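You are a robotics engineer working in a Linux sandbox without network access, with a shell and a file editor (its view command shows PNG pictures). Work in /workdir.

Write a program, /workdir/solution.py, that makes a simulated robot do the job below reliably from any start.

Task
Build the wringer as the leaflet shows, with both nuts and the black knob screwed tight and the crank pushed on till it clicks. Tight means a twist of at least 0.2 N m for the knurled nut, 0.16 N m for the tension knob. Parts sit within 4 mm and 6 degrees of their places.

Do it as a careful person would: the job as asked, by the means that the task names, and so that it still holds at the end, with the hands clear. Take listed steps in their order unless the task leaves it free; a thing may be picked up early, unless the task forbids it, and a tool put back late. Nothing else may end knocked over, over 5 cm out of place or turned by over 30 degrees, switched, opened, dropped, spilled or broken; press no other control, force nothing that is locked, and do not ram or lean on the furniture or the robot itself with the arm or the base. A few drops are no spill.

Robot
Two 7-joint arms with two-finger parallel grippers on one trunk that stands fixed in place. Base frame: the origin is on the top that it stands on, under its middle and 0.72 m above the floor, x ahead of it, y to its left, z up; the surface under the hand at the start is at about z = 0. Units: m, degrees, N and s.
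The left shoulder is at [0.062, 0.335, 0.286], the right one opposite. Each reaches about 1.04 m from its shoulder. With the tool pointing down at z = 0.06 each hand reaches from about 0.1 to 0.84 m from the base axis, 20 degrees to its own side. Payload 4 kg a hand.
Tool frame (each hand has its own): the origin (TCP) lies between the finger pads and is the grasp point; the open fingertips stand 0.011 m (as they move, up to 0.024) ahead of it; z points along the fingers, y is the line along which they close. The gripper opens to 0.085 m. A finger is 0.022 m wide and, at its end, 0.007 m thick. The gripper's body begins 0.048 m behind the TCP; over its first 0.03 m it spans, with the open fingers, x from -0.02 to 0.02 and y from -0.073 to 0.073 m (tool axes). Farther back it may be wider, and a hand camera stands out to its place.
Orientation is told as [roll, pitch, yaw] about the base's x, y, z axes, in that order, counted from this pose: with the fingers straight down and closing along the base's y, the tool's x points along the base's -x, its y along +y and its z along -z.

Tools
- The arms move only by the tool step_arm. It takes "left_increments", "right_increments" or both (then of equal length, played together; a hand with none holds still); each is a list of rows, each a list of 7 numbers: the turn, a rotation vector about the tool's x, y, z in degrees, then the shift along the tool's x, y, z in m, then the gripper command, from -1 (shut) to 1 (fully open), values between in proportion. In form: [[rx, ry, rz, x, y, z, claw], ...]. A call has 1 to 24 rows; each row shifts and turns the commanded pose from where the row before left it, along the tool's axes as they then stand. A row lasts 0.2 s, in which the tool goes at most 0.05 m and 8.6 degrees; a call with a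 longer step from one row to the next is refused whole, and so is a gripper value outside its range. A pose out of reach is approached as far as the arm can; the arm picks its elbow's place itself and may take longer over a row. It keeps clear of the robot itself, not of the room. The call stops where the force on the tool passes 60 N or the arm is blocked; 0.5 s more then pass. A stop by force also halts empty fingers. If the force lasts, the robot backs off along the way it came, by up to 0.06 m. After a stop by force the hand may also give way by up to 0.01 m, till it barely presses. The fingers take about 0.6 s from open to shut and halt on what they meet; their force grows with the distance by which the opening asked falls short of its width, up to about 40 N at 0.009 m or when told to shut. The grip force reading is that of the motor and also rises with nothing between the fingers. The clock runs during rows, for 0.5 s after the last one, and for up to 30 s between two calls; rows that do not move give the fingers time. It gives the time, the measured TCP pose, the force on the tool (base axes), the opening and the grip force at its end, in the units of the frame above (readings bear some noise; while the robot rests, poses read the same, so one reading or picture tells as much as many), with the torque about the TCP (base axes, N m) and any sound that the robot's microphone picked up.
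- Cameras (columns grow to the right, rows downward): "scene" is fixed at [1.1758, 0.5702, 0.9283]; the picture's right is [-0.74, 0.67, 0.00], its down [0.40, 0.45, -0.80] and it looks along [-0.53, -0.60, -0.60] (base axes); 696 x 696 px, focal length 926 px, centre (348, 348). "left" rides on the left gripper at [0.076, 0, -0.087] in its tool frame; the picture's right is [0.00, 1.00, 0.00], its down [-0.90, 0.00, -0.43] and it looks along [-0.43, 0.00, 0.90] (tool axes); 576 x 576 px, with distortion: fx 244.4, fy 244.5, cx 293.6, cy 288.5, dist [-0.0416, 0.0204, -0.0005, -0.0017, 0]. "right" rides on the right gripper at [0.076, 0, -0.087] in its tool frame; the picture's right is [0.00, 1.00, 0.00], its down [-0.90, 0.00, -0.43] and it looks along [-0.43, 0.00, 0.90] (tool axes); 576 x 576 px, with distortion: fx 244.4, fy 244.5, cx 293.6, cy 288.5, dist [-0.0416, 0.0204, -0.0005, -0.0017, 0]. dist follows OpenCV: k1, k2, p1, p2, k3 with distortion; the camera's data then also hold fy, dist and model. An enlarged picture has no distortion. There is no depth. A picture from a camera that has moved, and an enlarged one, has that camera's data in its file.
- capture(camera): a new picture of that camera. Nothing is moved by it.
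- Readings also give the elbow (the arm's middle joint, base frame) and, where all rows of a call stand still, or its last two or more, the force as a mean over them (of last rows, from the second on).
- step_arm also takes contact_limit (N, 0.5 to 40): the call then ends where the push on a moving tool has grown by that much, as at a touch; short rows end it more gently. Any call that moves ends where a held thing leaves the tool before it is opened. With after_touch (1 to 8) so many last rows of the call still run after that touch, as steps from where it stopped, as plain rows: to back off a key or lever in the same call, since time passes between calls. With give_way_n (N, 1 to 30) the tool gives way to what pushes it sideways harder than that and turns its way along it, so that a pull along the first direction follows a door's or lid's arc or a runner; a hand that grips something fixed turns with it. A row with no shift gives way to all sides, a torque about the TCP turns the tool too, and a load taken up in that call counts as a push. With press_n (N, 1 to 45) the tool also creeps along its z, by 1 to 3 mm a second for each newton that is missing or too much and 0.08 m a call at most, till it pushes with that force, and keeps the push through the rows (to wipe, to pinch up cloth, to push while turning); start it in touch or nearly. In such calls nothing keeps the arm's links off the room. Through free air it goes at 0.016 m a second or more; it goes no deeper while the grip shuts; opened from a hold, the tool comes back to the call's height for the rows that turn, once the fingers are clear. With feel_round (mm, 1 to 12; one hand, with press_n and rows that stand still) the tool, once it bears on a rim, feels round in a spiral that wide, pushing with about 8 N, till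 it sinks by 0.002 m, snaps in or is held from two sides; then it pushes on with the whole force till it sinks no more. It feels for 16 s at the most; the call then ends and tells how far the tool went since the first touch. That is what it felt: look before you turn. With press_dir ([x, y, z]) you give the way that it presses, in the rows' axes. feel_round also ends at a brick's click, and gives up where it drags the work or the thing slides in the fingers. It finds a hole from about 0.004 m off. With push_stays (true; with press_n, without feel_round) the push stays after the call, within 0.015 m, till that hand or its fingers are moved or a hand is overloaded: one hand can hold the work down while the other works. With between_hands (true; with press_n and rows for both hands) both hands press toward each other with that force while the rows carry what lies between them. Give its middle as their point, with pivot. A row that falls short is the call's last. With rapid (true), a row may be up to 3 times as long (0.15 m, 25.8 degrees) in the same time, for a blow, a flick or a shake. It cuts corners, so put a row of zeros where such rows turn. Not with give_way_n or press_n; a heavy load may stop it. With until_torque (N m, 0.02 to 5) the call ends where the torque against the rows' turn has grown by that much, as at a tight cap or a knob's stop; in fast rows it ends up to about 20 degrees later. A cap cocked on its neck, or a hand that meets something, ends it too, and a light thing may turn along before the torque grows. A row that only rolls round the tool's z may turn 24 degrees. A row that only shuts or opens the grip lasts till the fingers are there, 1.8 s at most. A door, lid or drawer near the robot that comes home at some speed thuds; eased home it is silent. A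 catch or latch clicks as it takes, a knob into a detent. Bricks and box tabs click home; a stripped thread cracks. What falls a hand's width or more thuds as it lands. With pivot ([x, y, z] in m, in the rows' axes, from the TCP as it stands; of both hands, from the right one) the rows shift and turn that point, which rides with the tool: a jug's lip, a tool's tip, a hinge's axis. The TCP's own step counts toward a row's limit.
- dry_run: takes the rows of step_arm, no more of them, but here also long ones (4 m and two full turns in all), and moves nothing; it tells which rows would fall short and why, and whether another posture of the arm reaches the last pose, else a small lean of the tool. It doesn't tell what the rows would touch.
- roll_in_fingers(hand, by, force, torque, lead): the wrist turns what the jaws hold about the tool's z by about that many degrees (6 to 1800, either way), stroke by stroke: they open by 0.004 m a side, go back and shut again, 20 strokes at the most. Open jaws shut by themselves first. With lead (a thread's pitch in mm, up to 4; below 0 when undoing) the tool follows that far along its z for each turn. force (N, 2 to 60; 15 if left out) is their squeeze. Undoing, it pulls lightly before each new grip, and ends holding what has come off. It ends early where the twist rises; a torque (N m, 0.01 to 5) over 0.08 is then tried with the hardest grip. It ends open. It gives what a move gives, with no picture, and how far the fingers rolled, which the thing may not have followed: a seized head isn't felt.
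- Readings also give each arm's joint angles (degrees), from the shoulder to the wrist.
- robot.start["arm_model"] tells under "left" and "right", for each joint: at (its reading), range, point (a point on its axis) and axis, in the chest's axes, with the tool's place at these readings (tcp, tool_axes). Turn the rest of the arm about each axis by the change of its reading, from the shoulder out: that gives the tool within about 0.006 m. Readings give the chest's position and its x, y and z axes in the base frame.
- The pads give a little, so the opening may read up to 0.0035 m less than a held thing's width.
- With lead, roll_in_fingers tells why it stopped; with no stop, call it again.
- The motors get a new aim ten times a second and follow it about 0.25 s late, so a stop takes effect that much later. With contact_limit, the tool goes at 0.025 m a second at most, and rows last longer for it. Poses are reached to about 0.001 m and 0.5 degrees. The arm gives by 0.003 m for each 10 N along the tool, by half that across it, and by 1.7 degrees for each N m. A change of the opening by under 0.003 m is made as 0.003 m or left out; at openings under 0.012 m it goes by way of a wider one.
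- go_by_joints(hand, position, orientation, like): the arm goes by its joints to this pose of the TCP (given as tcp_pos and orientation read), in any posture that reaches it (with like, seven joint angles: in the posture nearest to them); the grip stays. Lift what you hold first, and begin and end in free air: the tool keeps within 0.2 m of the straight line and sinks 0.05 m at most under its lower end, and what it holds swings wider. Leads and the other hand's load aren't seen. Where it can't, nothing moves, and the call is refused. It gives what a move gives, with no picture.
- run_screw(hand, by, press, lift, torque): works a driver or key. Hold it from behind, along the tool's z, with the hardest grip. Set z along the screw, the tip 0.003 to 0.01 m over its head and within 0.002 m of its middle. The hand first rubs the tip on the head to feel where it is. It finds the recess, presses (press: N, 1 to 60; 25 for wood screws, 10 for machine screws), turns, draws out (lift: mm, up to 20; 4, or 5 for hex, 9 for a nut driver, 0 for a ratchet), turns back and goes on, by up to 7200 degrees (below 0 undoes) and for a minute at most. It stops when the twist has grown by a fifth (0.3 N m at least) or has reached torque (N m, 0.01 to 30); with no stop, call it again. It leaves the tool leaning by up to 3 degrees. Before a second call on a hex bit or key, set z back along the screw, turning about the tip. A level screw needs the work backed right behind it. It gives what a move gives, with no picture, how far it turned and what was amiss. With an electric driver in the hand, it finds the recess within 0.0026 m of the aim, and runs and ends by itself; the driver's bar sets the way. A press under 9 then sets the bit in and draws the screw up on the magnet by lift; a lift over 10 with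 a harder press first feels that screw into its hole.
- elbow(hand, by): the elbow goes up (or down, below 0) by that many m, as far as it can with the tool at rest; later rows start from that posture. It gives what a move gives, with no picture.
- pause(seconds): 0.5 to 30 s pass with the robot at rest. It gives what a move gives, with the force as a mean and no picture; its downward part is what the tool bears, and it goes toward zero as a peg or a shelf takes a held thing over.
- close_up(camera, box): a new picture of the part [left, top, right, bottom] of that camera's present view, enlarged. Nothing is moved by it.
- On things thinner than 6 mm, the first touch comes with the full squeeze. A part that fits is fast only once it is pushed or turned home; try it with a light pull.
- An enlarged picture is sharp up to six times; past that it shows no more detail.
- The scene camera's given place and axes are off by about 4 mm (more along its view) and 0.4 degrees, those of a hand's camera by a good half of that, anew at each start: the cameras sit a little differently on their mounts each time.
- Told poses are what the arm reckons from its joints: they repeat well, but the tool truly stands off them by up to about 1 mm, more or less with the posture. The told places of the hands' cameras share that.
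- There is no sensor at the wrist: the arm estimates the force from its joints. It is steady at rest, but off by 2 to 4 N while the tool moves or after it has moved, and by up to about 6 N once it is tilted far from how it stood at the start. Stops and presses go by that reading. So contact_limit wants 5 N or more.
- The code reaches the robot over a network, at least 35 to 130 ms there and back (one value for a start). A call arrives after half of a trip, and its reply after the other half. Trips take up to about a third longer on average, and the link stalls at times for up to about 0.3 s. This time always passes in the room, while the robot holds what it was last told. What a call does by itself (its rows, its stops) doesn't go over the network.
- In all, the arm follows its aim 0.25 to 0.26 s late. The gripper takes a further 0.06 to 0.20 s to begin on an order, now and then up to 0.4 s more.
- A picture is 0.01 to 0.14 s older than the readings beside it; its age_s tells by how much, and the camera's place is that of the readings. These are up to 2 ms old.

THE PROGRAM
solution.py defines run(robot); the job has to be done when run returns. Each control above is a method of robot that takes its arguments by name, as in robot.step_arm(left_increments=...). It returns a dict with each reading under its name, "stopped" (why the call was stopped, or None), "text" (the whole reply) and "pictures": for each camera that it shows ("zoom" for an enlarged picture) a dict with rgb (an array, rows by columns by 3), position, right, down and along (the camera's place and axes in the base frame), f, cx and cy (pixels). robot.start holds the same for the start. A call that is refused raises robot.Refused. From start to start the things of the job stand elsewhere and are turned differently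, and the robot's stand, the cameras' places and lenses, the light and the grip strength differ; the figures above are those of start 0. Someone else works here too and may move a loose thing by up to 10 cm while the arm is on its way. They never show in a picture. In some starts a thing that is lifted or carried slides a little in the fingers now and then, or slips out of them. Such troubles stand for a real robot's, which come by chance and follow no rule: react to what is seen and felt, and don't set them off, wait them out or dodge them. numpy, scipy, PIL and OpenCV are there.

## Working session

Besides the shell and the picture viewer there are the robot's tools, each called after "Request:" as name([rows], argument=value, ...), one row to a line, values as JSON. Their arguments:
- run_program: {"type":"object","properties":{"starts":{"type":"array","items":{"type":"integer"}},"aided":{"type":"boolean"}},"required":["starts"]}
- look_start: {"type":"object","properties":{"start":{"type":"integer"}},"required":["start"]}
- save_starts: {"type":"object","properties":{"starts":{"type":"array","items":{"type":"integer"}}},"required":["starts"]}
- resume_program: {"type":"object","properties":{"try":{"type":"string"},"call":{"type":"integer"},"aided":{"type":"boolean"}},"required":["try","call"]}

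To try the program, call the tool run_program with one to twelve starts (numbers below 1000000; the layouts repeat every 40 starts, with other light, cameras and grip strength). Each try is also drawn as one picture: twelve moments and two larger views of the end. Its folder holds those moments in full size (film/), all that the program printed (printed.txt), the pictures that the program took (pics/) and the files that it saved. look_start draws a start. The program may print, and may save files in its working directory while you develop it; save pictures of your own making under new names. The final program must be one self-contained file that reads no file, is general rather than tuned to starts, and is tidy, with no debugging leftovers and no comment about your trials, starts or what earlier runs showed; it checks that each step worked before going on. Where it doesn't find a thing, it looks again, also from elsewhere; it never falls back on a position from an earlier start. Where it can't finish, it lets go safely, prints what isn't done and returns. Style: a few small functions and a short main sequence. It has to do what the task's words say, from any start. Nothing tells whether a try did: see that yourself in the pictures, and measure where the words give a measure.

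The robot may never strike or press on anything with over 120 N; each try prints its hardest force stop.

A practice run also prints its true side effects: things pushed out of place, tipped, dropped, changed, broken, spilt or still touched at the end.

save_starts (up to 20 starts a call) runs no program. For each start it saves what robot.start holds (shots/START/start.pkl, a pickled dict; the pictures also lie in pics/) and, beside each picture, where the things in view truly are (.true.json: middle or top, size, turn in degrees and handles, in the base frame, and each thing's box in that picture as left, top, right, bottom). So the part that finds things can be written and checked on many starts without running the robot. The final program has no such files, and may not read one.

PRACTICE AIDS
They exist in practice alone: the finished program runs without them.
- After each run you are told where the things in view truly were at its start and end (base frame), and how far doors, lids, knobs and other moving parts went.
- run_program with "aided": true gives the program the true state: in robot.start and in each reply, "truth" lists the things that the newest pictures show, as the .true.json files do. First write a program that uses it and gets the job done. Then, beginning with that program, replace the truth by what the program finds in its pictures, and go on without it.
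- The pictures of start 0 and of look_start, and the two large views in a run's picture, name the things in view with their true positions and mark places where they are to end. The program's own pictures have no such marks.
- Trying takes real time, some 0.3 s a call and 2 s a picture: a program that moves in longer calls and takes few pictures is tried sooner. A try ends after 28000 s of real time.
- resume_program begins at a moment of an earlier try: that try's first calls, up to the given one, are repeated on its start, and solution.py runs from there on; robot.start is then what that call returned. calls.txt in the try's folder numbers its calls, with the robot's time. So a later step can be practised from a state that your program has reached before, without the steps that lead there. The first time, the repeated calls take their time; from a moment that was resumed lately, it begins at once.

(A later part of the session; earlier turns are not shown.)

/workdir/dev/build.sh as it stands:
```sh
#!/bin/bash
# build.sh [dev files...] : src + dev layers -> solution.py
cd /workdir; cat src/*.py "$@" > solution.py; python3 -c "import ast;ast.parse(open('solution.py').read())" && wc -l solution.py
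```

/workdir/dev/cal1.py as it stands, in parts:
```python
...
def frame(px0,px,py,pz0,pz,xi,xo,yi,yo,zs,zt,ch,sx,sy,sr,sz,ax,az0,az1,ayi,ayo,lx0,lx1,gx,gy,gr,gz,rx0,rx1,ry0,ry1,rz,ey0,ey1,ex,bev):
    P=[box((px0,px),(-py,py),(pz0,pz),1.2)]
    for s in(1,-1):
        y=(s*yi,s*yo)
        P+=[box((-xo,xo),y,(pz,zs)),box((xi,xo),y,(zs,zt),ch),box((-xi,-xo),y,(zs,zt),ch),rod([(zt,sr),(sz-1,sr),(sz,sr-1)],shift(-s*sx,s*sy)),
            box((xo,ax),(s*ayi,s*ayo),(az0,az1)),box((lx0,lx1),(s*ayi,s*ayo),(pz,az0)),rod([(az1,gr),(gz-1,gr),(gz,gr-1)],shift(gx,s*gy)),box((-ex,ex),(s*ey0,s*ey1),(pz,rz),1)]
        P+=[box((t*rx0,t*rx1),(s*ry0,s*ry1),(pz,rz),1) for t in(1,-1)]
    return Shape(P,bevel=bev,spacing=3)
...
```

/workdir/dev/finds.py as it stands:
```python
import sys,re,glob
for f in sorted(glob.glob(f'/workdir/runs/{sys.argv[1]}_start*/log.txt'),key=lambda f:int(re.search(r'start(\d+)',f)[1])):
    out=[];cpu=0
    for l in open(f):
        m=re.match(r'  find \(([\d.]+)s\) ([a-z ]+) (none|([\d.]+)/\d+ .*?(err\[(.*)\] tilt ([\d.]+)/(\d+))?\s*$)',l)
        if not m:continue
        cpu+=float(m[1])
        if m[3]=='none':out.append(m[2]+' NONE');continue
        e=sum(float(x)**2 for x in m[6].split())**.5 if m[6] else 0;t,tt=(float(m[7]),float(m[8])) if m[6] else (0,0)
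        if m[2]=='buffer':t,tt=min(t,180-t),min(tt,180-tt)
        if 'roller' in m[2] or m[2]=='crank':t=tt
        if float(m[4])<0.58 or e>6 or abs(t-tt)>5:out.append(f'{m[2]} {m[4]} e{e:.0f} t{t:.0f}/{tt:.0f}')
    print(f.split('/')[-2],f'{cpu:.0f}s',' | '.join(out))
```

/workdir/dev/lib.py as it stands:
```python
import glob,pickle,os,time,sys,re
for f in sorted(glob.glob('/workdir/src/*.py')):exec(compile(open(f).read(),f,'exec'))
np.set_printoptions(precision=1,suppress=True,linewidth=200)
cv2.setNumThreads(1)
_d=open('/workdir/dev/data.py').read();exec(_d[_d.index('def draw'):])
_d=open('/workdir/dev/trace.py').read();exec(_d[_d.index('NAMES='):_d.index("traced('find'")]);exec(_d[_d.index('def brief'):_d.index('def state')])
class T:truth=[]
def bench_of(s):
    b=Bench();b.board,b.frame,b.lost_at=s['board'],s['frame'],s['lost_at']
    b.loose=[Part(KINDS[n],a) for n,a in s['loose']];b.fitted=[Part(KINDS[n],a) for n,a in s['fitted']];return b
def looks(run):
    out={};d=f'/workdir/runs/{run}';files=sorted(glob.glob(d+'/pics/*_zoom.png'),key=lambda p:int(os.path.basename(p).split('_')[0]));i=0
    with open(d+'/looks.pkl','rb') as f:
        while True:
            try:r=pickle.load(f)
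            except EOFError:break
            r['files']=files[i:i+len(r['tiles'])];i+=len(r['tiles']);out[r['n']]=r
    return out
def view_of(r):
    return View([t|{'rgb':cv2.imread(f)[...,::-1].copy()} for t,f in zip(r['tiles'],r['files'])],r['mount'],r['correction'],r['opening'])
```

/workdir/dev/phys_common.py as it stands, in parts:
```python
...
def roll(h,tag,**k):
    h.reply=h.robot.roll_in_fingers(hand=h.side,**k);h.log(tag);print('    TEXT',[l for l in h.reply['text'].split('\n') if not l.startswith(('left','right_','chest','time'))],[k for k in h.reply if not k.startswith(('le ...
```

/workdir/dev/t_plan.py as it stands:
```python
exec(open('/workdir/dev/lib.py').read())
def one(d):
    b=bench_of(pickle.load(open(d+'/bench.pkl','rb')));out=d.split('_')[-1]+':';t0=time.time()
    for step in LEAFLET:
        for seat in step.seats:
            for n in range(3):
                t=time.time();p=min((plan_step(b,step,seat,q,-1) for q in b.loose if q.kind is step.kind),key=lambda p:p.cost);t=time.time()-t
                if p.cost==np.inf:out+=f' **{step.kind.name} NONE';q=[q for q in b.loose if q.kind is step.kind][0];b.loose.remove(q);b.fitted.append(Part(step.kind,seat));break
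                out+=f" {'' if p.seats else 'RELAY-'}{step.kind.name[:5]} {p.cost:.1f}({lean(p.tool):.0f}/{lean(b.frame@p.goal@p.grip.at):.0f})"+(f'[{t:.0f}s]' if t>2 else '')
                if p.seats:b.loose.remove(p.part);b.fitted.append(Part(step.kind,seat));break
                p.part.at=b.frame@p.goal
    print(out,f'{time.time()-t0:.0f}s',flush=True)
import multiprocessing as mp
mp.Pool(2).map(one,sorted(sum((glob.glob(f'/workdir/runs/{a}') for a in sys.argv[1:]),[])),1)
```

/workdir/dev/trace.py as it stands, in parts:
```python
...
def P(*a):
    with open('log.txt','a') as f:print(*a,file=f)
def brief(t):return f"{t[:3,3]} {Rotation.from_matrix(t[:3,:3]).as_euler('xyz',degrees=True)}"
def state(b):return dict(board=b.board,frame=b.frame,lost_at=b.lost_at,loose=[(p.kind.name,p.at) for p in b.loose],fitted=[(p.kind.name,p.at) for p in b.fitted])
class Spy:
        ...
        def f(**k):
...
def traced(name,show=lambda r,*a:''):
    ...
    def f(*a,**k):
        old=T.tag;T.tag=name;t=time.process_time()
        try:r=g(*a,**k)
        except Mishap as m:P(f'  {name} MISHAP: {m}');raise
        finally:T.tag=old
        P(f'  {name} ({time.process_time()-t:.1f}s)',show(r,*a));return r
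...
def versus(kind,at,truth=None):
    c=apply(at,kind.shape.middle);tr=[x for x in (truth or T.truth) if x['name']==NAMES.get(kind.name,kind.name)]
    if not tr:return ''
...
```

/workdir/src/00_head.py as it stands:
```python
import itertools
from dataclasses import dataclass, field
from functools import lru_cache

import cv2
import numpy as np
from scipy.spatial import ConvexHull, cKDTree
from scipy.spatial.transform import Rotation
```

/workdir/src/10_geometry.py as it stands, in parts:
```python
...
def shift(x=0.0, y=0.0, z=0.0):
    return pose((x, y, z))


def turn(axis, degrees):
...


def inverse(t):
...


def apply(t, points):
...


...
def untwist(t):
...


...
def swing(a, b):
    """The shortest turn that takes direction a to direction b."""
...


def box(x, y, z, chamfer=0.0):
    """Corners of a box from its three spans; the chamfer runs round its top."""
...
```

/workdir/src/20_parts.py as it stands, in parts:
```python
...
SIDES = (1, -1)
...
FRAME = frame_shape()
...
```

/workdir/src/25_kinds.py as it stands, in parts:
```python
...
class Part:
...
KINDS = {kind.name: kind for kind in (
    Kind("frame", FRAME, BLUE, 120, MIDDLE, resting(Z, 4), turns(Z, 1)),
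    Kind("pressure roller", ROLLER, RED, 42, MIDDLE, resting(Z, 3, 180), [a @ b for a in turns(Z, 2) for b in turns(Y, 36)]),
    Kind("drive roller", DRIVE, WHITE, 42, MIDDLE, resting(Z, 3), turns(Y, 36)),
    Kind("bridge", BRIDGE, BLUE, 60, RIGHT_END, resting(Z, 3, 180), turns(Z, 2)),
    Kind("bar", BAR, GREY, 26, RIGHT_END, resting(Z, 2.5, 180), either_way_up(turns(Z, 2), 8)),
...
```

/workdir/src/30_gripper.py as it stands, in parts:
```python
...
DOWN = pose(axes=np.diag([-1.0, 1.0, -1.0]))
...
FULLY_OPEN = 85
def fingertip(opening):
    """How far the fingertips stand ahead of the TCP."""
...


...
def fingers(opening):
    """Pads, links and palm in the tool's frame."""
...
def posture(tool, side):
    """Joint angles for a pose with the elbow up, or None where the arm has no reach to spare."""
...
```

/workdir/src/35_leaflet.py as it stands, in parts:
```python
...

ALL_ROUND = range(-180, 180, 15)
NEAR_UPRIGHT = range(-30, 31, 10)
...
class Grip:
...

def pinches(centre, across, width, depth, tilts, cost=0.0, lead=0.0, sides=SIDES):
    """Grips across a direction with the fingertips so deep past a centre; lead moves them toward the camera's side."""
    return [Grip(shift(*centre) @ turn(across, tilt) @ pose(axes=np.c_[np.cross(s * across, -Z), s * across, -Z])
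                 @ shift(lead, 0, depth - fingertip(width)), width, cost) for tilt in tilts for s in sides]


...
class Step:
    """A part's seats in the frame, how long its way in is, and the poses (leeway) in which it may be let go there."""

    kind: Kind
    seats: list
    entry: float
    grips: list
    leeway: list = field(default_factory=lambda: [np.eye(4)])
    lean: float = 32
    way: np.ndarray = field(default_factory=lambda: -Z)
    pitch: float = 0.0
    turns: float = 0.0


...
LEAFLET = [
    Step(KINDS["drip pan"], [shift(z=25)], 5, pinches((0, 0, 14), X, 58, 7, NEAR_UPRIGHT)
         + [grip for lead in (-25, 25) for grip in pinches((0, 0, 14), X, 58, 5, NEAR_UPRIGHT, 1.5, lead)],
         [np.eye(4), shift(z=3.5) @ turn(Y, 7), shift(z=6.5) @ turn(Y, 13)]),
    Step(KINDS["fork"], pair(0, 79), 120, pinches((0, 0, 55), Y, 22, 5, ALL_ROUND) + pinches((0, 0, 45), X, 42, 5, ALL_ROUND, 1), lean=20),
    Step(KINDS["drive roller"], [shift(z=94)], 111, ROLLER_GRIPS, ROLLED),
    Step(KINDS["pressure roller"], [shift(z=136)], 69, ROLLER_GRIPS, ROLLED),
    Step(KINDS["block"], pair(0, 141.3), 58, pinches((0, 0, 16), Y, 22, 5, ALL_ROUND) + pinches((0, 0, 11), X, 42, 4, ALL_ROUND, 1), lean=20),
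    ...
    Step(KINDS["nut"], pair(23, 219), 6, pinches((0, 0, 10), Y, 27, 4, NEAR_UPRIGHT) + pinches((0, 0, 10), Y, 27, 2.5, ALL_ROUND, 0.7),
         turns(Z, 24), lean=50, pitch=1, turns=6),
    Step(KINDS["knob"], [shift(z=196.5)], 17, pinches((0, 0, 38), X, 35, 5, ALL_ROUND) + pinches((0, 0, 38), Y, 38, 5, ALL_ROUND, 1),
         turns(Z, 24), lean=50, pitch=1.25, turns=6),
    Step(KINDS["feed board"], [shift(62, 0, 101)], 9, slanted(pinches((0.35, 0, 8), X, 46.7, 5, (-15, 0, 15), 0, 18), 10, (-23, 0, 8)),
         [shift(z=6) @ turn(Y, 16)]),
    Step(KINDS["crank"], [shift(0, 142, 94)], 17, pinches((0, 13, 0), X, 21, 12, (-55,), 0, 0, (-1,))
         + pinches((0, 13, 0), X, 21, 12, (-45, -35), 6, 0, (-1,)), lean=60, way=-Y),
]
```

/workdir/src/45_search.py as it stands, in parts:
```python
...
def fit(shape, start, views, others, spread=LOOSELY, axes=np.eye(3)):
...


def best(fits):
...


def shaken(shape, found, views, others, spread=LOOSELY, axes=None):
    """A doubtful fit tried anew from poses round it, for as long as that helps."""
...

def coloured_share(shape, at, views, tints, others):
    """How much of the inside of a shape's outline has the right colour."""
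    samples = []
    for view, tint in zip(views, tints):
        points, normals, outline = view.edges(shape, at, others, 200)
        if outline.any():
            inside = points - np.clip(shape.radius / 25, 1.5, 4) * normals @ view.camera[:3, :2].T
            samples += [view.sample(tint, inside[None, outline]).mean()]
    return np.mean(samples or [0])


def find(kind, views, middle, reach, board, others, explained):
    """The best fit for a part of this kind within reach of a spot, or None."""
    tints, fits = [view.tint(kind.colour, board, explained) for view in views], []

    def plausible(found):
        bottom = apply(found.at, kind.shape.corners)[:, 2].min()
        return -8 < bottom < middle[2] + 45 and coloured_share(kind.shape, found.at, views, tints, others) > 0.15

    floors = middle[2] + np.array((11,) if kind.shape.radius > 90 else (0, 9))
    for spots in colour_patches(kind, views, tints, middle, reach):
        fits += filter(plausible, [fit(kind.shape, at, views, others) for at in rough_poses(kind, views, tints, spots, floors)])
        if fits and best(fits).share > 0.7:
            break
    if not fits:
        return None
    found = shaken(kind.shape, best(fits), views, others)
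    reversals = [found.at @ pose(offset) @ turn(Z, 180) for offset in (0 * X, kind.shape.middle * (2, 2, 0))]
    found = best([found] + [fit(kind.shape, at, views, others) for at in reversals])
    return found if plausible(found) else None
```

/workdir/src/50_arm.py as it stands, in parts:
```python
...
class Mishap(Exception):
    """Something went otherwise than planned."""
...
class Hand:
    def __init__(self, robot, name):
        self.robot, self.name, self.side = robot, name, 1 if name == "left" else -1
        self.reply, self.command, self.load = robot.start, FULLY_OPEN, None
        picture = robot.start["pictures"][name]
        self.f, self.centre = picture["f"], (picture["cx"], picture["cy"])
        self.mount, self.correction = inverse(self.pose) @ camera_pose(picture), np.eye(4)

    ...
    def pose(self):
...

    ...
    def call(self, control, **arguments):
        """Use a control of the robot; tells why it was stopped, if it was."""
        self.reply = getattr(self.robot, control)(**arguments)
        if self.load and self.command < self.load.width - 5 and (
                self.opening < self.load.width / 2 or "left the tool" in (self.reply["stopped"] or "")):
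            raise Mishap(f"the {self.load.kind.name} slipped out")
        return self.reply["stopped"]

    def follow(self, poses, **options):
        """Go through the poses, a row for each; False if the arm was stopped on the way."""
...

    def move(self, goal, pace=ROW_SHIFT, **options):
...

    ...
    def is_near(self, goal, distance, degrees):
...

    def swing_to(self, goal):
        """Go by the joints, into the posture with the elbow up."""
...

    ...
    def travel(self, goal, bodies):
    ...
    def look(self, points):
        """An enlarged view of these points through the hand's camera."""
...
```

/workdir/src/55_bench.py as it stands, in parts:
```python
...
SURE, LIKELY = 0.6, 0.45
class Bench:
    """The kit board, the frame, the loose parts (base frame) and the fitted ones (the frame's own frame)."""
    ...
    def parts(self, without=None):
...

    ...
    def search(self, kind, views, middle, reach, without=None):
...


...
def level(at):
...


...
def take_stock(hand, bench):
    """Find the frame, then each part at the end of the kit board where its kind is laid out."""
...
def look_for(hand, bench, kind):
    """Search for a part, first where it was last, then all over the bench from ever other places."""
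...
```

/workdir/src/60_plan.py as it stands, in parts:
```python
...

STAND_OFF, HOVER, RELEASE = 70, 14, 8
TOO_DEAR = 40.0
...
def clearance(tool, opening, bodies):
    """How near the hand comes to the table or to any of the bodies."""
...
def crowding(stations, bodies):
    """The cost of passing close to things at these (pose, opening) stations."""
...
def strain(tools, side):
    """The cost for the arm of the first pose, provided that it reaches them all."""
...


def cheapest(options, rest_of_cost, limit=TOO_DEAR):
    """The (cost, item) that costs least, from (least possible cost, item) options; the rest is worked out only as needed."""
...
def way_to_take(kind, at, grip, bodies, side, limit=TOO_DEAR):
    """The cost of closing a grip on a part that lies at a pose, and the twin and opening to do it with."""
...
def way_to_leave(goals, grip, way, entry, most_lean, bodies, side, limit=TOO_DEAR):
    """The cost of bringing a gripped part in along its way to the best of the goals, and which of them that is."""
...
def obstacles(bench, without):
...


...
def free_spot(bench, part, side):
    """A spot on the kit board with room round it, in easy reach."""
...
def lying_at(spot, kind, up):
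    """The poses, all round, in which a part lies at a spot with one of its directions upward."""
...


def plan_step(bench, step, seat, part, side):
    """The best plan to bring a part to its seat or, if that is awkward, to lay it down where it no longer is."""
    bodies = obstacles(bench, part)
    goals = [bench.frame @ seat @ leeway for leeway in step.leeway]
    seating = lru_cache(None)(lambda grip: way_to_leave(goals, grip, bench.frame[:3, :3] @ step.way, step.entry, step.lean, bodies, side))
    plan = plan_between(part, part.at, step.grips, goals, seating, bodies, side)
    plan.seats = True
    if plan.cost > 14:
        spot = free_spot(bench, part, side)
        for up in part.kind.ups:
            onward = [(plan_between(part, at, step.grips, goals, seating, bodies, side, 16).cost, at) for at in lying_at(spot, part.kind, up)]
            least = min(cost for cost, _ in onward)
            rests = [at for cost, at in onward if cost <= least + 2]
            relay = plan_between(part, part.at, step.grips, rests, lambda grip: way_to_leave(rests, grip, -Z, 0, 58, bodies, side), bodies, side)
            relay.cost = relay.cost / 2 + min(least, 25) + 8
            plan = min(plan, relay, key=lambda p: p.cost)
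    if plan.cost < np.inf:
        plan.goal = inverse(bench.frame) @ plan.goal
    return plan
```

```bash
cd /workdir && python3 - <<'E'
p='/workdir/src/45_search.py';s=open(p).read()
s=s.replace('''def coloured_share(''','''def settled(kind, found, views, others):
    """The fit with the part lying square on one of its sides, if the views bear that out as well."""
    at = max((found.at @ twin for twin in kind.twins), key=lambda at: np.abs(at[2, :3]).max())
    upward = np.abs(at[2, :3]).argmax()
    pivot = pose(apply(at, kind.shape.middle))
    square = pivot @ swing(at[:3, upward] * np.sign(at[2, upward]), Z) @ inverse(pivot) @ at
    square = fit(kind.shape, square, views, others, (7, 7, 7, 0.02, 0.02, 14))
    return square if square.share > found.share - 0.03 and square.merit > 0.85 * found.merit else found


def coloured_share(''')
s=s.replace('''    found = best([found] + [fit(kind.shape, at, views, others) for at in reversals])
''','''    found = settled(kind, best([found] + [fit(kind.shape, at, views, others) for at in reversals]), views, others)
''')
open(p,'w').write(s)

p='/workdir/src/35_leaflet.py';s=open(p).read()
s=s.replace('''    pitch: float = 0.0
    turns: float = 0.0
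''','''    onto: tuple = None
    pitch: float = 0.0
''')
s=s.replace('''"""A part's seats in the frame, how long its way in is, and the poses (leeway) in which it may be let go there."""''','''"""A part's seats in the frame, how long its way in is, the poses (leeway) in which it may be let go there,
    the tip of a fitted part that it goes onto, and the pitch of its thread."""''')
s=s.replace("ALL_ROUND = range(-180, 180, 15)","ALL_ROUND = [*range(-180, 180, 15), -5, 5]")
s=s.replace('''ALL_ROUND, 1), lean=20),
    Step(KINDS["bar"]''','''ALL_ROUND, 1),
         lean=20, onto=("block", (0, 0, 45))),
    Step(KINDS["bar"]''')
s=s.replace("pitch=1, turns=6)","pitch=1)").replace("pitch=1.25, turns=6)","pitch=1.25)")
s=s.replace('''pinches((0, 0, 38), X, 35, 5, ALL_ROUND) + pinches((0, 0, 38), Y, 38, 5, ALL_ROUND, 1),''','''pinches((0, 0, 38), X, 35, 5, ALL_ROUND) + pinches((0, 0, 38), Y, 38, 5, ALL_ROUND, 1)
         + [grip for across in (X, Y) for grip in pinches((0, 0, 11), across, 7, 5, (-105, -90, -75, 75, 90, 105), 4)],''')
s=s.replace('''pinches((0, 13, 0), X, 21, 12, (-55,), 0, 0, (-1,))
         + pinches((0, 13, 0), X, 21, 12, (-45, -35), 6, 0, (-1,)), lean=60, way=-Y),''','''pinches((0, 13, 0), X, 21, 10, range(-45, -14, 5)),
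         lean=50, way=-Y, onto=("drive roller", (0, 159, 0))),''')
s=s.replace("pinches((0, 0, 55), Y, 22, 5, ALL_ROUND)","pinches((0, 0, 55), Y, 22, 3.5, ALL_ROUND)")
open(p,'w').write(s)

p='/workdir/src/60_plan.py';s=open(p).read()
s=s.replace("STAND_OFF, HOVER, RELEASE = 70, 14, 8","STAND_OFF, HOVER, RELEASE = 70, 22, 8")
s=s.replace("if plan.cost > 14:","if plan.cost > 17:").replace("min(least, 25) + 8","min(least, 25) + 14")
open(p,'w').write(s)
E
cat > src/70_job.py <<'E'

# ---------------------------------------------------------------- taking a part and bringing it to its place

IN_HAND = (4, 1, 2.5, 1, 5, 1)
TOUCH = 8
TRIES = 7


def around(shape, at, margin):
    return apply(at, box(*zip(shape.corners.min(0) - margin, shape.corners.max(0) + margin)))


def inspect(hand, bench, plan):
    """Look closely at a loose part, from beside and from behind the planned grip, and note how it lies."""
    part, behind, bodies = plan.part, plan.tool @ shift(z=-STAND_OFF), obstacles(bench, None)
    beside = max((behind @ shift(x, y, -35) for x, y in ((0, 60), (0, -60), (50, 0), (-50, 0))),
                 key=lambda tool: (posture(tool, hand.side) is not None, clearance(tool, plan.opening, bodies)))
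    views, shape, others = [], part.kind.shape, bench.bodies(part)[1:]
    for tool in (beside, behind):
        hand.travel(tool, bench.bodies())
        views.append(hand.look(around(shape, part.at, 14)))
    found = settled(part.kind, shaken(shape, fit(shape, part.at, views, others), views, others), views, others)
    if found.share < SURE:
        middle = apply(part.at, shape.middle)
        anew = bench.search(part.kind, views, middle * (1, 1, 0), 60 + shape.radius, part)
        found = best([found, anew] if anew else [found])
    if found.share < LIKELY:
        bench.loose.remove(part)
        bench.lost_at = apply(part.at, shape.middle)
        raise Mishap(f"the {part.kind.name} is no longer where it was")
    part.at = found.at


def close_on(hand, tool, width):
    """Come down the tool's axis, feeling for anything in the way, and shut the fingers on a thing so wide."""
    reached = hand.move(tool @ shift(z=-12), 10, contact_limit=TOUCH)
    reached = reached and hand.follow([tool @ shift(z=-back) for back in (9, 6, 3, 0)], contact_limit=TOUCH)
    if reached or hand.is_near(tool, 3, 3):
        hand.grip(0)
        if abs(hand.opening - width) < 5.5:
            return
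        hand.grip(width + 15)
    hand.move(hand.pose @ shift(z=-40), 20)
    raise Mishap("the fingers did not close on the part")


def take(hand, bench, plan):
    behind = plan.tool @ shift(z=-STAND_OFF)
    hand.command = plan.opening
    if hand.is_near(behind, 15, 12):
        hand.move(behind)
    else:
        hand.travel(behind, bench.bodies())
    close_on(hand, plan.tool, plan.grip.width)
    bench.loose.remove(plan.part)
    held = inverse(hand.pose) @ plan.part.at @ plan.twin
    hand.load = Part(plan.part.kind, shift(y=(inverse(plan.grip.at) - held)[1, 3]) @ held, plan.grip.width)
    hand.move(shift(z=25) @ hand.pose, 9)


def track_frame(bench, view, others):
    spread = (2, 2, 0.8, 0.05, 0.05, 0.5)
    found = fit(FRAME, level(bench.frame), [view], others, spread)
    if found.share < LIKELY:
        found = shaken(FRAME, found, [view], others, (9, 9, 0.8, 0.05, 0.05, 3), np.eye(3))
    if found.share > LIKELY:
        bench.frame = found.at


def tip_offset(bench, step, goal, view, others):
    """How far across the way in the tip that a part goes onto stands from its seat."""
    name, tip = step.onto
    host = min((part for part in bench.fitted if part.kind.name == name), key=lambda part: np.linalg.norm((part.at - goal)[:3, 3]))
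    spread = (0.6, 1, 0.3, 2, 2, 1) if name == "block" else (0.6, 1.2, 0.3, 0.1, 0.1, 0.3)
    found = fit(host.kind.shape, bench.frame @ host.at, [view], others + bench.bodies(host)[3:], spread)
    if found.share > LIKELY:
        host.at = inverse(bench.frame) @ found.at
    offset = apply(host.at, tip) - goal[:3, 3]
    return np.clip(offset - step.way * (offset @ step.way), -2.5, 2.5)


def sight(hand, bench, step, goal, entry):
    """Look at the held part and the frame in one picture; returns the tool's pose with the part at its goal."""
    load, shape = hand.load, hand.load.kind.shape
    mouth = bench.frame @ pose(-step.way * entry) @ goal
    view = hand.look(np.vstack([around(shape, hand.pose @ load.at, 10), around(shape, mouth, 30), around(shape, bench.frame @ goal, 0)]))
    axes = view.tool[:3, :3]
    held = shaken(shape, fit(shape, view.tool @ load.at, [view], [], IN_HAND, axes), [view], [], (8, 1, 8, 1, 12, 1), axes)
    if held.share > LIKELY:
        load.at = inverse(view.tool) @ held.at
    others = [(shape, view.tool @ load.at)]
    track_frame(bench, view, others + bench.bodies()[4:])
    if step.onto and entry:
        goal = pose(tip_offset(bench, step, goal, view, others)) @ goal
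    return bench.frame @ goal @ inverse(load.at)


def slide_in(hand, seated, way, entry):
    """Bring the held part along its way till it touches; returns how far short of its seat that leaves it."""
    def short():
        return (seated - hand.pose)[:3, 3] @ way

    def push(limit):
        hand.follow([pose(-way * rise) @ seated for rise in np.arange(short() - 2, -5, -3)], contact_limit=limit)

    if hand.move(pose(-way * (entry + 6)) @ seated, 8, contact_limit=TOUCH):
        push(TOUCH)
    if entry and 3 < short() < entry + 5:
        hand.follow([hand.pose] * 4, press_n=12, feel_round=3, press_dir=(way @ hand.pose[:3, :3]).tolist())
        if 3 < short():
            push(TOUCH + 4)
    return short()


def deliver(hand, bench, step, goal, entry):
    """Carry the held part to a goal (the frame's own frame) and let it go there."""
    way = bench.frame[:3, :3] @ (step.way if entry else -Z)
    back = pose(-way * (entry + HOVER))
    hand.travel(back @ bench.frame @ goal @ inverse(hand.load.at), bench.bodies())
    for _ in range(4):
        seated = sight(hand, bench, step, goal, entry)
        if not hand.is_near(back @ seated, 7, 5):
            hand.move(back @ seated, 10, contact_limit=TOUCH)
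            seated = sight(hand, bench, step, goal, entry)
        if slide_in(hand, seated, way, entry) < (min(entry / 2, 6) if entry else 12):
            break
        hand.move(back @ seated, 10)
    else:
        raise Mishap(f"the {step.kind.name} would not go in")
    load, hand.load = hand.load, None
    at = hand.pose @ load.at
    hand.grip(load.width + RELEASE)
    hand.move(hand.pose @ shift(z=-40), 10, contact_limit=15)
    hand.move(shift(z=max(25, entry)) @ hand.pose)
    return at


def seen_seated(hand, bench, kind, seat, at):
    """Look at a part that was let go at its seat; it counts as fitted unless it is seen to be off."""
    view = hand.look(around(kind.shape, bench.frame @ seat, 25))
    start = bench.frame @ seat @ level(inverse(seat) @ inverse(bench.frame) @ at)
    found = fit(kind.shape, start, [view], bench.bodies()[3:], (2, 2, 2, 3, 3, 3))
    bench.fitted.append(Part(kind, inverse(bench.frame) @ start))
    return found


def recover(hand, bench, step):
    """After a mishap: lay down what is still held, or note where it was lost."""
    if hand.load and hand.opening > hand.load.width / 2 and not hand.lost:
        load, grip = hand.load, Grip(inverse(hand.load.at), hand.load.width, 0)
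        spot = free_spot(bench, load, hand.side)
        rests = [at for up in (*load.kind.ups, (hand.pose @ load.at)[2, :3]) for at in lying_at(spot, load.kind, up)]
        _, index = way_to_leave(rests, grip, -Z, 0, 58, obstacles(bench, None), hand.side)
        bench.loose.append(Part(load.kind, deliver(hand, bench, step, inverse(bench.frame) @ rests[index or 0], 0)))
    elif hand.load:
        bench.lost_at, hand.load = hand.pose[:3, 3], None


def choose(hand, bench, step, seat, parts):
    plan = min((plan_step(bench, step, seat, part, hand.side) for part in parts), key=lambda plan: plan.cost)
    if plan.cost == np.inf:
        bench.loose.remove(plan.part or parts[0])
        bench.lost_at = parts[0].at[:3, 3]
        raise Mishap(f"there is no way to grip the {step.kind.name}")
    return plan


def bring(hand, bench, step, seat):
    """Take a part of the step's kind to its seat, or to a better place to start from; True if it is seated."""
    if not any(part.kind is step.kind for part in bench.loose):
        hand.command = FULLY_OPEN
        look_for(hand, bench, step.kind)
    plan = choose(hand, bench, step, seat, [part for part in bench.loose if part.kind is step.kind])
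    hand.command = min(plan.opening + 15, FULLY_OPEN)
    inspect(hand, bench, plan)
    plan = choose(hand, bench, step, seat, [plan.part])
    take(hand, bench, plan)
    at = deliver(hand, bench, step, plan.goal, step.entry if plan.seats else 0)
    if plan.seats:
        seen_seated(hand, bench, step.kind, seat, at)
    else:
        bench.loose.append(Part(step.kind, at))
    return plan.seats


def fit_part(hand, bench, step, seat):
    for _ in range(TRIES):
        try:
            if bring(hand, bench, step, seat):
                return
        except Mishap as mishap:
            print(f"{mishap}; trying again")
            recover(hand, bench, step)
    raise Mishap(f"the {step.kind.name} could not be fitted")


# ---------------------------------------------------------------- tightening, and the crank's click

THREAD_TURNS, TIGHT = 6, 0.32


def grip_fitted(hand, bench, part, grips):
    """Shut the fingers on a fitted part with the easiest of the grips."""
    at, bodies = bench.frame @ part.at, obstacles(bench, part)
    options = [(*way_to_take(part.kind, at, grip, bodies, hand.side), grip) for grip in grips]
    _, choice, grip = min(options, key=lambda option: option[0] + option[2].cost)
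    if choice is None:
        raise Mishap(f"the {part.kind.name} is out of reach")
    tool, hand.command = at @ choice[0] @ grip.at, choice[1]
    hand.travel(tool @ shift(z=-45), bench.bodies())
    close_on(hand, tool, grip.width)
    return grip


def screw_down(hand, bench, step):
    """Turn the part that was fitted last till it is home and tight."""
    part = bench.fitted[-1]
    grip = grip_fitted(hand, bench, part, [grip for grip in step.grips if lean(grip.at) < 1])
    tight = 0
    for _ in range(8):
        stopped = hand.call("roll_in_fingers", hand=hand.name, by=1800, lead=step.pitch, torque=TIGHT)
        tight = tight + 1 if "torque asked for" in (stopped or "") else 0
        if tight == 2:
            break
    hand.grip(grip.width + 15)
    hand.move(shift(z=50) @ hand.pose)
    part.at = shift(z=-THREAD_TURNS * step.pitch) @ part.at
    hand.look(around(part.kind.shape, bench.frame @ part.at, 25))
    if tight < 2:
        raise Mishap(f"the {part.kind.name} did not come tight")


def poke(hand, bench, part, point, way):
    """The easiest pose in which the shut fingertips touch a point of a part, to push it along a way."""
    options, bodies = [], obstacles(bench, part)
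    for tilt, aside, roll in itertools.product(range(25, 76, 10), (0, -20, 20), range(0, 360, 90)):
        axes = turn(Z, aside) @ turn(np.cross(-Z, way), tilt) @ turn(Z, roll) @ DOWN
        pads = apply(axes, np.vstack(fingers(0).pieces[:2]))
        tool = pose(point - pads[pads @ way > (pads @ way).max() - 1.5].mean(0)) @ axes
        if np.isfinite(strain([tool, pose(-30 * way) @ tool, shift(z=200) @ tool], hand.side)):
            options.append((abs(tilt - 55) / 15 + abs(aside) / 15 + (posture(tool, hand.side)[6] / 130) ** 4, tool))
    return cheapest(options, lambda tool: crowding([(tool, 0), (pose(-30 * way) @ tool, 0)], bodies))[1]


def click_crank(left, right, bench):
    """Hold the wringer by its bridge with one hand and push the crank home with the other."""
    crank, bridge = bench.fitted[-1], next(part for part in bench.fitted if part.kind.name == "bridge")
    way = -bench.frame[:3, 1]
    tool = poke(left, bench, crank, apply(bench.frame @ crank.at, (0, 25.8, 0)), way)
    if tool is None:
        raise Mishap("the crank is out of reach")
    grip_fitted(right, bench, replace(bridge, kind=replace(bridge.kind, twins=[np.eye(4)])), pinches((0, -65, 7), X, 60, 7, NEAR_UPRIGHT))
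    left.command = 0
    left.travel(pose(-30 * way) @ tool, bench.bodies())
    left.move(pose(5 * way) @ tool, 5, contact_limit=TOUCH)
    for force in (15, 25, 35, 45, 45):
        if not left.clicked:
            left.follow([left.pose] * 8, press_n=force, press_dir=(way @ left.pose[:3, :3]).tolist())
    left.move(pose(-30 * way) @ tool, 10)
    right.grip(FULLY_OPEN)
    right.move(right.pose @ shift(z=-60), 15)
    if not left.clicked:
        raise Mishap("the crank did not click")


# ---------------------------------------------------------------- the job

PARKED = {"left": shift(300, 520, 350) @ turn(Z, 180) @ DOWN, "right": shift(480, -450, 400) @ turn(Z, 180) @ DOWN}


def make_room(left, right):
    for hand in (left, right):
        hand.move(shift(z=max(0, 380 - hand.pose[2, 3])) @ hand.pose)
    left.swing_to(PARKED["left"])


def assemble(left, right, bench, todo):
    while todo:
        step, seat = todo[0]
        fit_part(right, bench, step, seat)
        if step.pitch:
            screw_down(right, bench, step)
        if step.kind.name == "crank" and not right.clicked:
            click_crank(left, right, bench)
        todo.pop(0)


def run(robot):
    left, right, bench = Hand(robot, "left"), Hand(robot, "right"), Bench()
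    todo = [(step, seat) for step in LEAFLET for seat in step.seats]
    try:
        make_room(left, right)
        take_stock(right, bench)
        assemble(left, right, bench, todo)
    except (Mishap, robot.Refused) as trouble:
        print(f"Stopped: {trouble}. Not done: {', '.join(step.kind.name for step, _ in todo)}.")
    for hand in (left, right):
        hand.travel(PARKED[hand.name], bench.bodies())
E
sed -i 's/^from dataclasses import dataclass, field$/from dataclasses import dataclass, field, replace/' src/00_head.py
python3 - <<'E'
p='/workdir/src/50_arm.py';s=open(p).read()
s=s.replace('''        self.reply, self.command, self.load = robot.start, FULLY_OPEN, None
''','''        self.reply, self.command, self.load = robot.start, FULLY_OPEN, None
        self.lost = self.clicked = False
''')
s=s.replace('''        if self.load and self.command < self.load.width - 5 and (
                self.opening < self.load.width / 2 or "left the tool" in (self.reply["stopped"] or "")):
            raise Mishap''','''        self.clicked |= "snap" in str(self.reply.get("heard"))
        self.lost = bool(self.load) and (self.opening < self.load.width / 2 or "left the tool" in (self.reply["stopped"] or ""))
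        if self.lost:
            raise Mishap''')
open(p,'w').write(s)
p='/workdir/src/70_job.py';s=open(p).read()
s=s.replace("if hand.load and hand.opening > hand.load.width / 2 and not hand.lost:","if hand.load and not hand.lost:")
s=s.replace('''    grip_fitted(right, bench, replace(bridge, kind=replace(bridge.kind, twins=[np.eye(4)])), pinches((0, -65, 7), X, 60, 7, NEAR_UPRIGHT))
''','''    grip_fitted(right, bench, bridge, pinches((0, -65, 7), X, 60, 7, NEAR_UPRIGHT), [np.eye(4)])
''')
s=s.replace("def grip_fitted(hand, bench, part, grips):","def grip_fitted(hand, bench, part, grips, twins):").replace("way_to_take(part.kind, at, grip, bodies, hand.side), grip)","way_to_take(replace(part.kind, twins=twins), at, grip, bodies, hand.side), grip)")
s=s.replace("if lean(grip.at) < 1])","if lean(grip.at) < 1], part.kind.twins)")
open(p,'w').write(s)
E
export OPENBLAS_NUM_THREADS=1; time python3 dev/t_plan.py '016_start*'
```

```text
start1: drip  2.1(11/10) RELAY-fork 14.7(0/0) fork 0.5(5/5) fork 4.3(15/15) drive 0.4(2/0) press 0.4(0/0) block 0.6(5/5) block 0.5(5/5) buffe 0.0(1/0) buffe 0.1(1/0) bar 0.2(2/0) bridg 0.2(2/0) nut 1.6(14/5)[4s] nut 8.3(25/30) knob 11.6(42/45) feed  4.0(18/30) crank 3.8(25/25) 7s
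start0: drip  1.0(15/0) fork 0.3(5/5) fork 0.3(5/5) drive 0.6(3/0) press 0.6(1/0) block 0.3(5/5) RELAY-block 14.8(0/0) block 0.4(5/5) buffe 0.0(2/0) buffe 0.0(1/0) bar 0.3(2/0) bridg 2.0(15/0) nut 1.0(16/0)[3s] RELAY-nut 26.8(4/0)[2s] nut 12.3(45/45) RELAY-knob 27.3(7/0) knob 11.1(45/45) feed  4.0(18/30) crank 3.8(25/25) 10s
start2: drip  2.1(10/10) fork 0.4(5/5) fork 0.4(5/5) drive 0.5(0/0) press 0.5(3/0) block 0.3(5/5) block 0.3(5/5) buffe 0.0(0/0) RELAY-buffe 15.7(13/20) buffe 0.0(0/0) bar 0.2(0/0) bridg 0.2(2/0) nut 0.0(1/0) nut 0.1(5/0) knob 21.5(46/45) feed  4.0(18/30) crank 3.9(25/25) 6s
start4: drip  2.1(10/10) fork 0.3(5/5) fork 0.2(5/5) drive 0.6(1/0) press 0.6(2/0) block 0.3(5/5) block 0.3(5/5) buffe 0.3(1/0) buffe 2.3(16/15) bar 0.4(2/0) bridg 0.3(2/0) nut 0.0(2/0) nut 1.8(12/5) knob 9.3(41/30) feed  3.9(17/30) crank 3.8(25/25) 6s
start3: drip  2.3(13/10) fork 0.2(5/5) fork 0.5(5/5) drive 0.6(3/0) press 0.6(3/0) block 0.3(4/5) block 0.5(5/5) buffe 1.0(1/0)[3s] buffe 1.2(0/0)[2s] bar 1.1(10/10) bridg 0.4(4/0) nut 0.1(6/0)[2s] RELAY-nut 25.3(5/0)[2s] nut 12.0(45/45) RELAY-knob 25.8(1/0) knob 12.4(45/45) feed  3.0(10/26) crank 3.8(24/25) 13s
start5: drip  2.3(11/10) fork 0.2(5/5) fork 5.0(5/5) drive 0.5(4/0) press 0.5(4/0) block 0.3(5/5) block 0.4(5/5) buffe 0.4(1/0) buffe 0.5(1/0)[2s] bar 0.2(3/0) bridg 0.2(1/0) nut 0.3(2/10) nut 1.0(11/10) RELAY-knob 27.6(16/15) knob 12.3(45/45) feed  4.0(18/30) crank 3.8(25/25) 7s
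start6: drip  2.0(4/0) fork 0.2(5/5) fork 0.4(5/5) drive 0.6(4/0) press 0.6(0/0) block 0.3(5/5) block 1.4(5/5) buffe 0.1(0/0) buffe 0.3(1/0) bar 0.3(2/0) bridg 0.3(1/0) nut 0.0(1/0) nut 2.5(10/15) RELAY-knob 29.2(15/15) knob 13.0(45/45) feed  3.9(18/30) crank 3.8(25/25) 5s
start7: drip  0.4(1/0) fork 1.3(5/5) fork 0.3(5/5) drive 0.6(0/0) press 0.6(4/0) block 0.6(5/5) RELAY-block 14.8(0/0) block 0.4(5/5) buffe 0.0(0/0) buffe 2.4(17/15) bar 0.3(2/0) bridg 0.3(1/0) nut 0.0(3/0) nut 1.6(12/10) knob 0.2(5/5) feed  4.0(18/30) crank 3.8(25/25) 4s
start9: drip  0.7(11/0) fork 0.3(5/5) fork 1.3(5/5) drive 0.4(4/0) press 0.4(3/0) block 0.6(6/5) block 0.3(5/5) buffe 0.0(0/0) buffe 0.0(1/0) bar 0.2(3/0) bridg 1.1(19/0) nut 0.0(1/0) nut 0.1(6/0) RELAY-knob 27.2(2/0) knob 12.6(45/45) feed  3.4(9/26) crank 3.9(25/25) 2s
start8: drip  2.3(5/0) fork 0.3(5/5) fork 4.3(15/15) drive 0.6(3/0) press 0.6(4/0) block 1.1(5/5) block 3.9(15/15) buffe 0.4(0/0) buffe 0.4(1/0) bar 0.3(3/0) bridg 0.8(13/0) nut 0.0(2/0) nut 4.3(13/30) RELAY-knob 25.7(2/0) knob 12.4(45/45) feed  4.0(18/30) crank 3.8(25/25) 6s
real	0m35.537s
user	1m8.063s
sys	0m0.103s
```

```bash
cd /workdir && python3 - <<'E'
p='/workdir/src/35_leaflet.py';s=open(p).read()
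s=s.replace('''    return [Grip(shift(*centre) @ turn(across, tilt) @ pose(axes=np.c_[np.cross(s * across, -Z), s * across, -Z])
                 @ shift(lead, 0, depth - fingertip(width)), width, cost) for tilt in tilts for s in sides]
''','''    return [Grip(pose(centre, np.c_[np.cross(s * across, -Z), s * across, -Z]) @ shift(lead) @ turn(Y, s * tilt)
                 @ shift(z=depth - fingertip(width)), width, cost) for tilt in tilts for s in SIDES]
''').replace(", lead=0.0, sides=SIDES):",", lead=0.0):")
open(p,'w').write(s)
E
cat > dev/full_main.py <<'E'
def rel(t):return brief(inverse(T.bench.frame)@t)
traced('take_stock')
traced('choose',lambda p,h,b,st,*a:f"{st.kind.name} cost {p.cost:.1f} seats {p.seats} w {p.grip.width} open {p.opening} lean {lean(p.tool):.0f}/{lean(b.frame@p.goal@p.grip.at):.0f} part {brief(p.part.at)} goal {brief(p.goal)}")
_fit=fit
def fit(*a,**k):
    T.fit=r=_fit(*a,**k);return r
_shaken=shaken
def shaken(shape,f,*a,**k):
    r=_shaken(shape,f,*a,**k)
    if T.tag in('inspect','sight'):P(f'    shaken {f.share:.2f}->{r.share:.2f}/{r.amount:.0f}')
    return r
traced('inspect',lambda r,h,b,p:f"{brief(p.part.at)} {versus(p.part.kind,p.part.at)}")
traced('take',lambda r,h,b,p:f"held-vs-plan {brief(h.load.at@p.grip.at)}")
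_sight=sight
def sight(h,b,*a):
    T.held0,T.frame0=h.load.at,b.frame;return _sight(h,b,*a)
traced('track_frame',lambda r,b,*a:f"{T.fit.share:.2f}/{T.fit.amount:.0f} {brief(b.frame)}")
traced('tip_offset',lambda r,*a:f"{T.fit.share:.2f}/{T.fit.amount:.0f} {r}")
traced('sight',lambda r,h,b,*a:f"held change (tool axes) {apply(h.load.at,h.load.kind.shape.middle)-apply(T.held0,h.load.kind.shape.middle)} {untwist(h.load.at@inverse(T.held0))[3:]} seated {brief(r)}")
traced('slide_in',lambda r,h,seated,*a:f"SHORT {r:.1f} off {(h.pose-seated)[:3,3]}")
traced('seen_seated',lambda r,h,b,k,seat,at:f"{k.name} {r.share:.2f}/{r.amount:.0f} vs seat {brief(inverse(b.frame@seat)@r.at)} released {brief(inverse(b.frame@seat)@at)}")
for n in('recover','look_for','screw_down','click_crank','close_on'):traced(n)
_fit_part=fit_part
def fit_part(hand,bench,step,seat):
    n=len(bench.fitted);P(f'== STEP {n} {step.kind.name} call {T.calls} wall {time.time()-T.t0:.0f} cpu {time.process_time():.0f}')
    pickle.dump(dict(bench=state(bench),calls=T.calls,hands={k:{a:b for a,b in vars(h).items() if a not in('robot','reply')} for k,h in T.hands.items()}),open(f'state{n}.pkl','wb'))
    _fit_part(hand,bench,step,seat)
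_hand=Hand.__init__
def hand_init(self,robot,name):
    T.hands=T.hands or {};T.hands[name]=self
    if RESUME:vars(self).update(SAVED['hands'][name]);self.robot,self.reply=robot,robot.start
    else:_hand(self,robot,name)
Hand.__init__=hand_init
RESUME=None
_run=run
def run(robot):
    global SAVED,make_room,take_stock,assemble
    if RESUME:
        SAVED=pickle.load(open(f'/workdir/runs/{RESUME[0]}/state{RESUME[1]}.pkl','rb'));T.calls=SAVED['calls'];_assemble=assemble
        def make_room(*a):pass
        def take_stock(h,b):
            s=SAVED['bench'];b.board,b.frame=s['board'],s['frame'];b.loose=[Part(KINDS[n],a) for n,a in s['loose']];b.fitted=[Part(KINDS[n],a) for n,a in s['fitted']]
        def assemble(l,r,b,todo):
            del todo[:RESUME[1]];del todo[RESUME[2]:];_assemble(l,r,b,todo)
    _run(Spy(robot));P(f'END wall {time.time()-T.t0:.0f} cpu {time.process_time():.0f}')
E
dev/build.sh dev/trace.py dev/full_main.py; python3 -c "import solution"; export OPENBLAS_NUM_THREADS=1; python3 dev/t_plan.py '016_start[07]'
```

```text
1497 solution.py
start7: drip  0.4(1/0) fork 1.3(5/5) fork 0.3(5/5) drive 0.6(0/0) press 0.6(4/0) block 0.6(5/5) RELAY-block 14.8(0/0) block 0.4(5/5) buffe 0.0(0/0) buffe 2.4(17/15) bar 0.3(2/0) bridg 0.3(1/0) nut 0.0(3/0) nut 1.6(12/10) knob 0.2(5/5) feed  4.3(9/26) crank 3.8(25/25) 5s
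start0: drip  1.0(15/0) fork 0.3(5/5) fork 0.3(5/5) drive 0.6(3/0) press 0.6(1/0) block 0.3(5/5) RELAY-block 14.8(0/0) block 0.4(5/5) buffe 0.0(2/0) buffe 0.0(1/0) bar 0.3(2/0) bridg 2.0(15/0) nut 1.0(16/0)[3s] RELAY-nut 26.8(4/0)[2s] nut 12.3(45/45) RELAY-knob 27.3(7/0) knob 11.1(45/45) feed  4.1(10/26) crank 3.8(25/25) 9s
```

Request:
run_program(starts=[7,2,9], aided=true)

```text
start 7: the program ran to its end; ended at 1322 s after 506 calls; force stops 0; side effects: none; picture: runs/017_start7/film.png
truly, at the start (base frame, m): drip pan middle [0.385, 0.055, 0.021], turned 180.0 degrees; drive roller middle [0.491, -0.321, 0.03], turned 180.0 degrees; pressure roller middle [0.564, -0.33, 0.03], turned 180.0 degrees; bearing fork middle [0.341, -0.13, 0.039], turned 96.0 degrees; pressure block middle [0.502, -0.116, 0.032], turned -147.0 degrees; rubber buffer middle [0.56, -0.152, 0.017], turned 104.0 degrees; bearing fork middle [0.407, -0.131, 0.039], turned 178.0 degrees; pressure block middle [0.372, -0.07, 0.032], turned 14.0 degrees; rubber buffer middle [0.605, -0.086, 0.013], turned 96.0 degrees; pressure bar middle [0.435, -0.545, 0.021], turned 180.0 degrees; bridge plate middle [0.435, -0.715, 0.024], turned 180.0 degrees; feed board middle [0.435, -0.623, 0.021], turned 180.0 degrees; knurled nut middle [0.572, 0.044, 0.017], turned -87.0 degrees; knurled nut middle [0.582, 0.112, 0.009], turned 72.0 degrees; tension knob middle [0.503, -0.005, 0.036], turned 90.0 degrees; crank middle [0.311, -0.044, 0.049], turned -180.0 degrees
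truly, at the end (base frame, m): drip pan middle [0.351, -0.331, 0.037], turned 90.0 degrees; drive roller middle [0.35, -0.323, 0.094], turned 180.0 degrees; pressure roller middle [0.349, -0.332, 0.135], turned -180.0 degrees; bearing fork middle [0.35, -0.206, 0.109], turned 90.0 degrees; pressure block middle [0.35, -0.456, 0.164], turned -90.0 degrees; rubber buffer middle [0.351, -0.456, 0.171], turned 83.0 degrees; bearing fork middle [0.35, -0.456, 0.109], turned -90.0 degrees; pressure block middle [0.35, -0.206, 0.164], turned 90.0 degrees; rubber buffer middle [0.35, -0.205, 0.171], turned 82.0 degrees; pressure bar middle [0.351, -0.33, 0.183], turned -90.0 degrees; bridge plate middle [0.349, -0.33, 0.206], turned -90.0 degrees; feed board middle [0.411, -0.331, 0.105], turned 90.0 degrees; knurled nut middle [0.327, -0.205, 0.22], turned -112.0 degrees; knurled nut middle [0.373, -0.455, 0.221], turned -8.0 degrees; tension knob middle [0.349, -0.33, 0.212], turned 32.0 degrees; crank middle [0.351, -0.15, 0.065], turned -2.0 degrees
the nut slipped out; trying again

start 2: the program ran to its end; ended at 1045 s after 435 calls; force stops 0; side effects: wringer knob is still touched; picture: runs/017_start2/film.png
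truly, at the start (base frame, m): drip pan middle [0.435, 0.005, 0.021], turned 180.0 degrees; drive roller middle [0.541, -0.371, 0.03], turned 180.0 degrees; pressure roller middle [0.614, -0.38, 0.03], turned 180.0 degrees; bearing fork middle [0.395, -0.194, 0.039], turned -131.0 degrees; pressure block middle [0.468, -0.168, 0.032], turned 160.0 degrees; rubber buffer middle [0.476, -0.109, 0.017], turned 21.0 degrees; bearing fork middle [0.415, -0.103, 0.039], turned 37.0 degrees; pressure block middle [0.634, -0.147, 0.032], turned 117.0 degrees; rubber buffer middle [0.656, -0.096, 0.012], turned -133.0 degrees; pressure bar middle [0.485, -0.595, 0.021], turned 180.0 degrees; bridge plate middle [0.485, -0.765, 0.024], turned 180.0 degrees; feed board middle [0.485, -0.673, 0.021], turned 180.0 degrees; knurled nut middle [0.34, -0.17, 0.017], turned -60.0 degrees; knurled nut middle [0.575, 0.007, 0.017], turned 90.0 degrees; tension knob middle [0.59, -0.066, 0.027], turned -30.0 degrees; crank middle [0.361, -0.094, 0.049], turned -180.0 degrees
truly, at the end (base frame, m): drip pan middle [0.399, -0.381, 0.037], turned 90.0 degrees; drive roller middle [0.399, -0.371, 0.094], turned 180.0 degrees; pressure roller middle [0.4, -0.381, 0.135], turned 180.0 degrees; bearing fork middle [0.399, -0.506, 0.109], turned -90.0 degrees; pressure block middle [0.399, -0.256, 0.164], turned 90.0 degrees; rubber buffer middle [0.398, -0.256, 0.171], turned -1.0 degrees; bearing fork middle [0.4, -0.255, 0.109], turned 90.0 degrees; pressure block middle [0.398, -0.505, 0.164], turned 90.0 degrees; rubber buffer middle [0.397, -0.505, 0.171], turned -135.0 degrees; pressure bar middle [0.398, -0.381, 0.183], turned 90.0 degrees; bridge plate middle [0.399, -0.38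, 0.206], turned 90.0 degrees; feed board middle [0.485, -0.673, 0.021], turned 180.0 degrees; knurled nut middle [0.377, -0.255, 0.22], turned -89.0 degrees; knurled nut middle [0.422, -0.505, 0.22], turned 2.0 degrees; tension knob middle [0.492, -0.451, 0.371], turned 39.0 degrees; crank middle [0.361, -0.094, 0.049], turned -180.0 degrees
the fingers did not close on the part; trying again
the buffer is no longer where it was; trying again
the right arm fell short; trying again
Stopped: the right arm fell short. Not done: knob, feed board, crank.

start 9: the program ran to its end; ended at 1353 s after 521 calls; force stops 0; side effects: none; picture: runs/017_start9/film.png
truly, at the start (base frame, m): drip pan middle [0.351, 0.161, 0.019], turned 6.0 degrees; drive roller middle [0.441, -0.271, 0.03], turned 180.0 degrees; pressure roller middle [0.514, -0.28, 0.03], turned 180.0 degrees; bearing fork middle [0.361, -0.099, 0.039], turned -95.0 degrees; pressure block middle [0.43, -0.07, 0.032], turned 90.0 degrees; rubber buffer middle [0.533, -0.095, 0.017], turned 4.0 degrees; bearing fork middle [0.35, -0.005, 0.039], turned 90.0 degrees; pressure block middle [0.455, -0.026, 0.032], turned -77.0 degrees; rubber buffer middle [0.529, -0.05, 0.017], turned -177.0 degrees; pressure bar middle [0.385, -0.495, 0.021], turned 180.0 degrees; bridge plate middle [0.386, -0.706, 0.021], turned 4.0 degrees; feed board middle [0.385, -0.573, 0.021], turned 180.0 degrees; knurled nut middle [0.33, 0.064, 0.017], turned 137.0 degrees; knurled nut middle [0.517, 0.079, 0.017], turned -174.0 degrees; tension knob middle [0.485, 0.128, 0.027], turned -94.0 degrees; crank middle [0.261, 0.006, 0.049], turned -180.0 degrees
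truly, at the end (base frame, m): drip pan middle [0.301, -0.28, 0.037], turned 90.0 degrees; drive roller middle [0.299, -0.274, 0.094], turned 180.0 degrees; pressure roller middle [0.3, -0.282, 0.135], turned 0.0 degrees; bearing fork middle [0.3, -0.155, 0.109], turned -90.0 degrees; pressure block middle [0.3, -0.156, 0.164], turned 90.0 degrees; rubber buffer middle [0.3, -0.405, 0.171], turned -70.0 degrees; bearing fork middle [0.3, -0.406, 0.109], turned 90.0 degrees; pressure block middle [0.3, -0.406, 0.164], turned -90.0 degrees; rubber buffer middle [0.3, -0.156, 0.171], turned 148.0 degrees; pressure bar middle [0.302, -0.28, 0.183], turned -90.0 degrees; bridge plate middle [0.301, -0.282, 0.206], turned 90.0 degrees; feed board middle [0.361, -0.28, 0.105], turned 90.0 degrees; knurled nut middle [0.323, -0.406, 0.22], turned 44.0 degrees; knurled nut middle [0.277, -0.156, 0.22], turned 132.0 degrees; tension knob middle [0.301, -0.282, 0.212], turned -119.0 degrees; crank middle [0.301, -0.1, 0.065], turned -1.0 degrees
the drip pan slipped out; trying again
```

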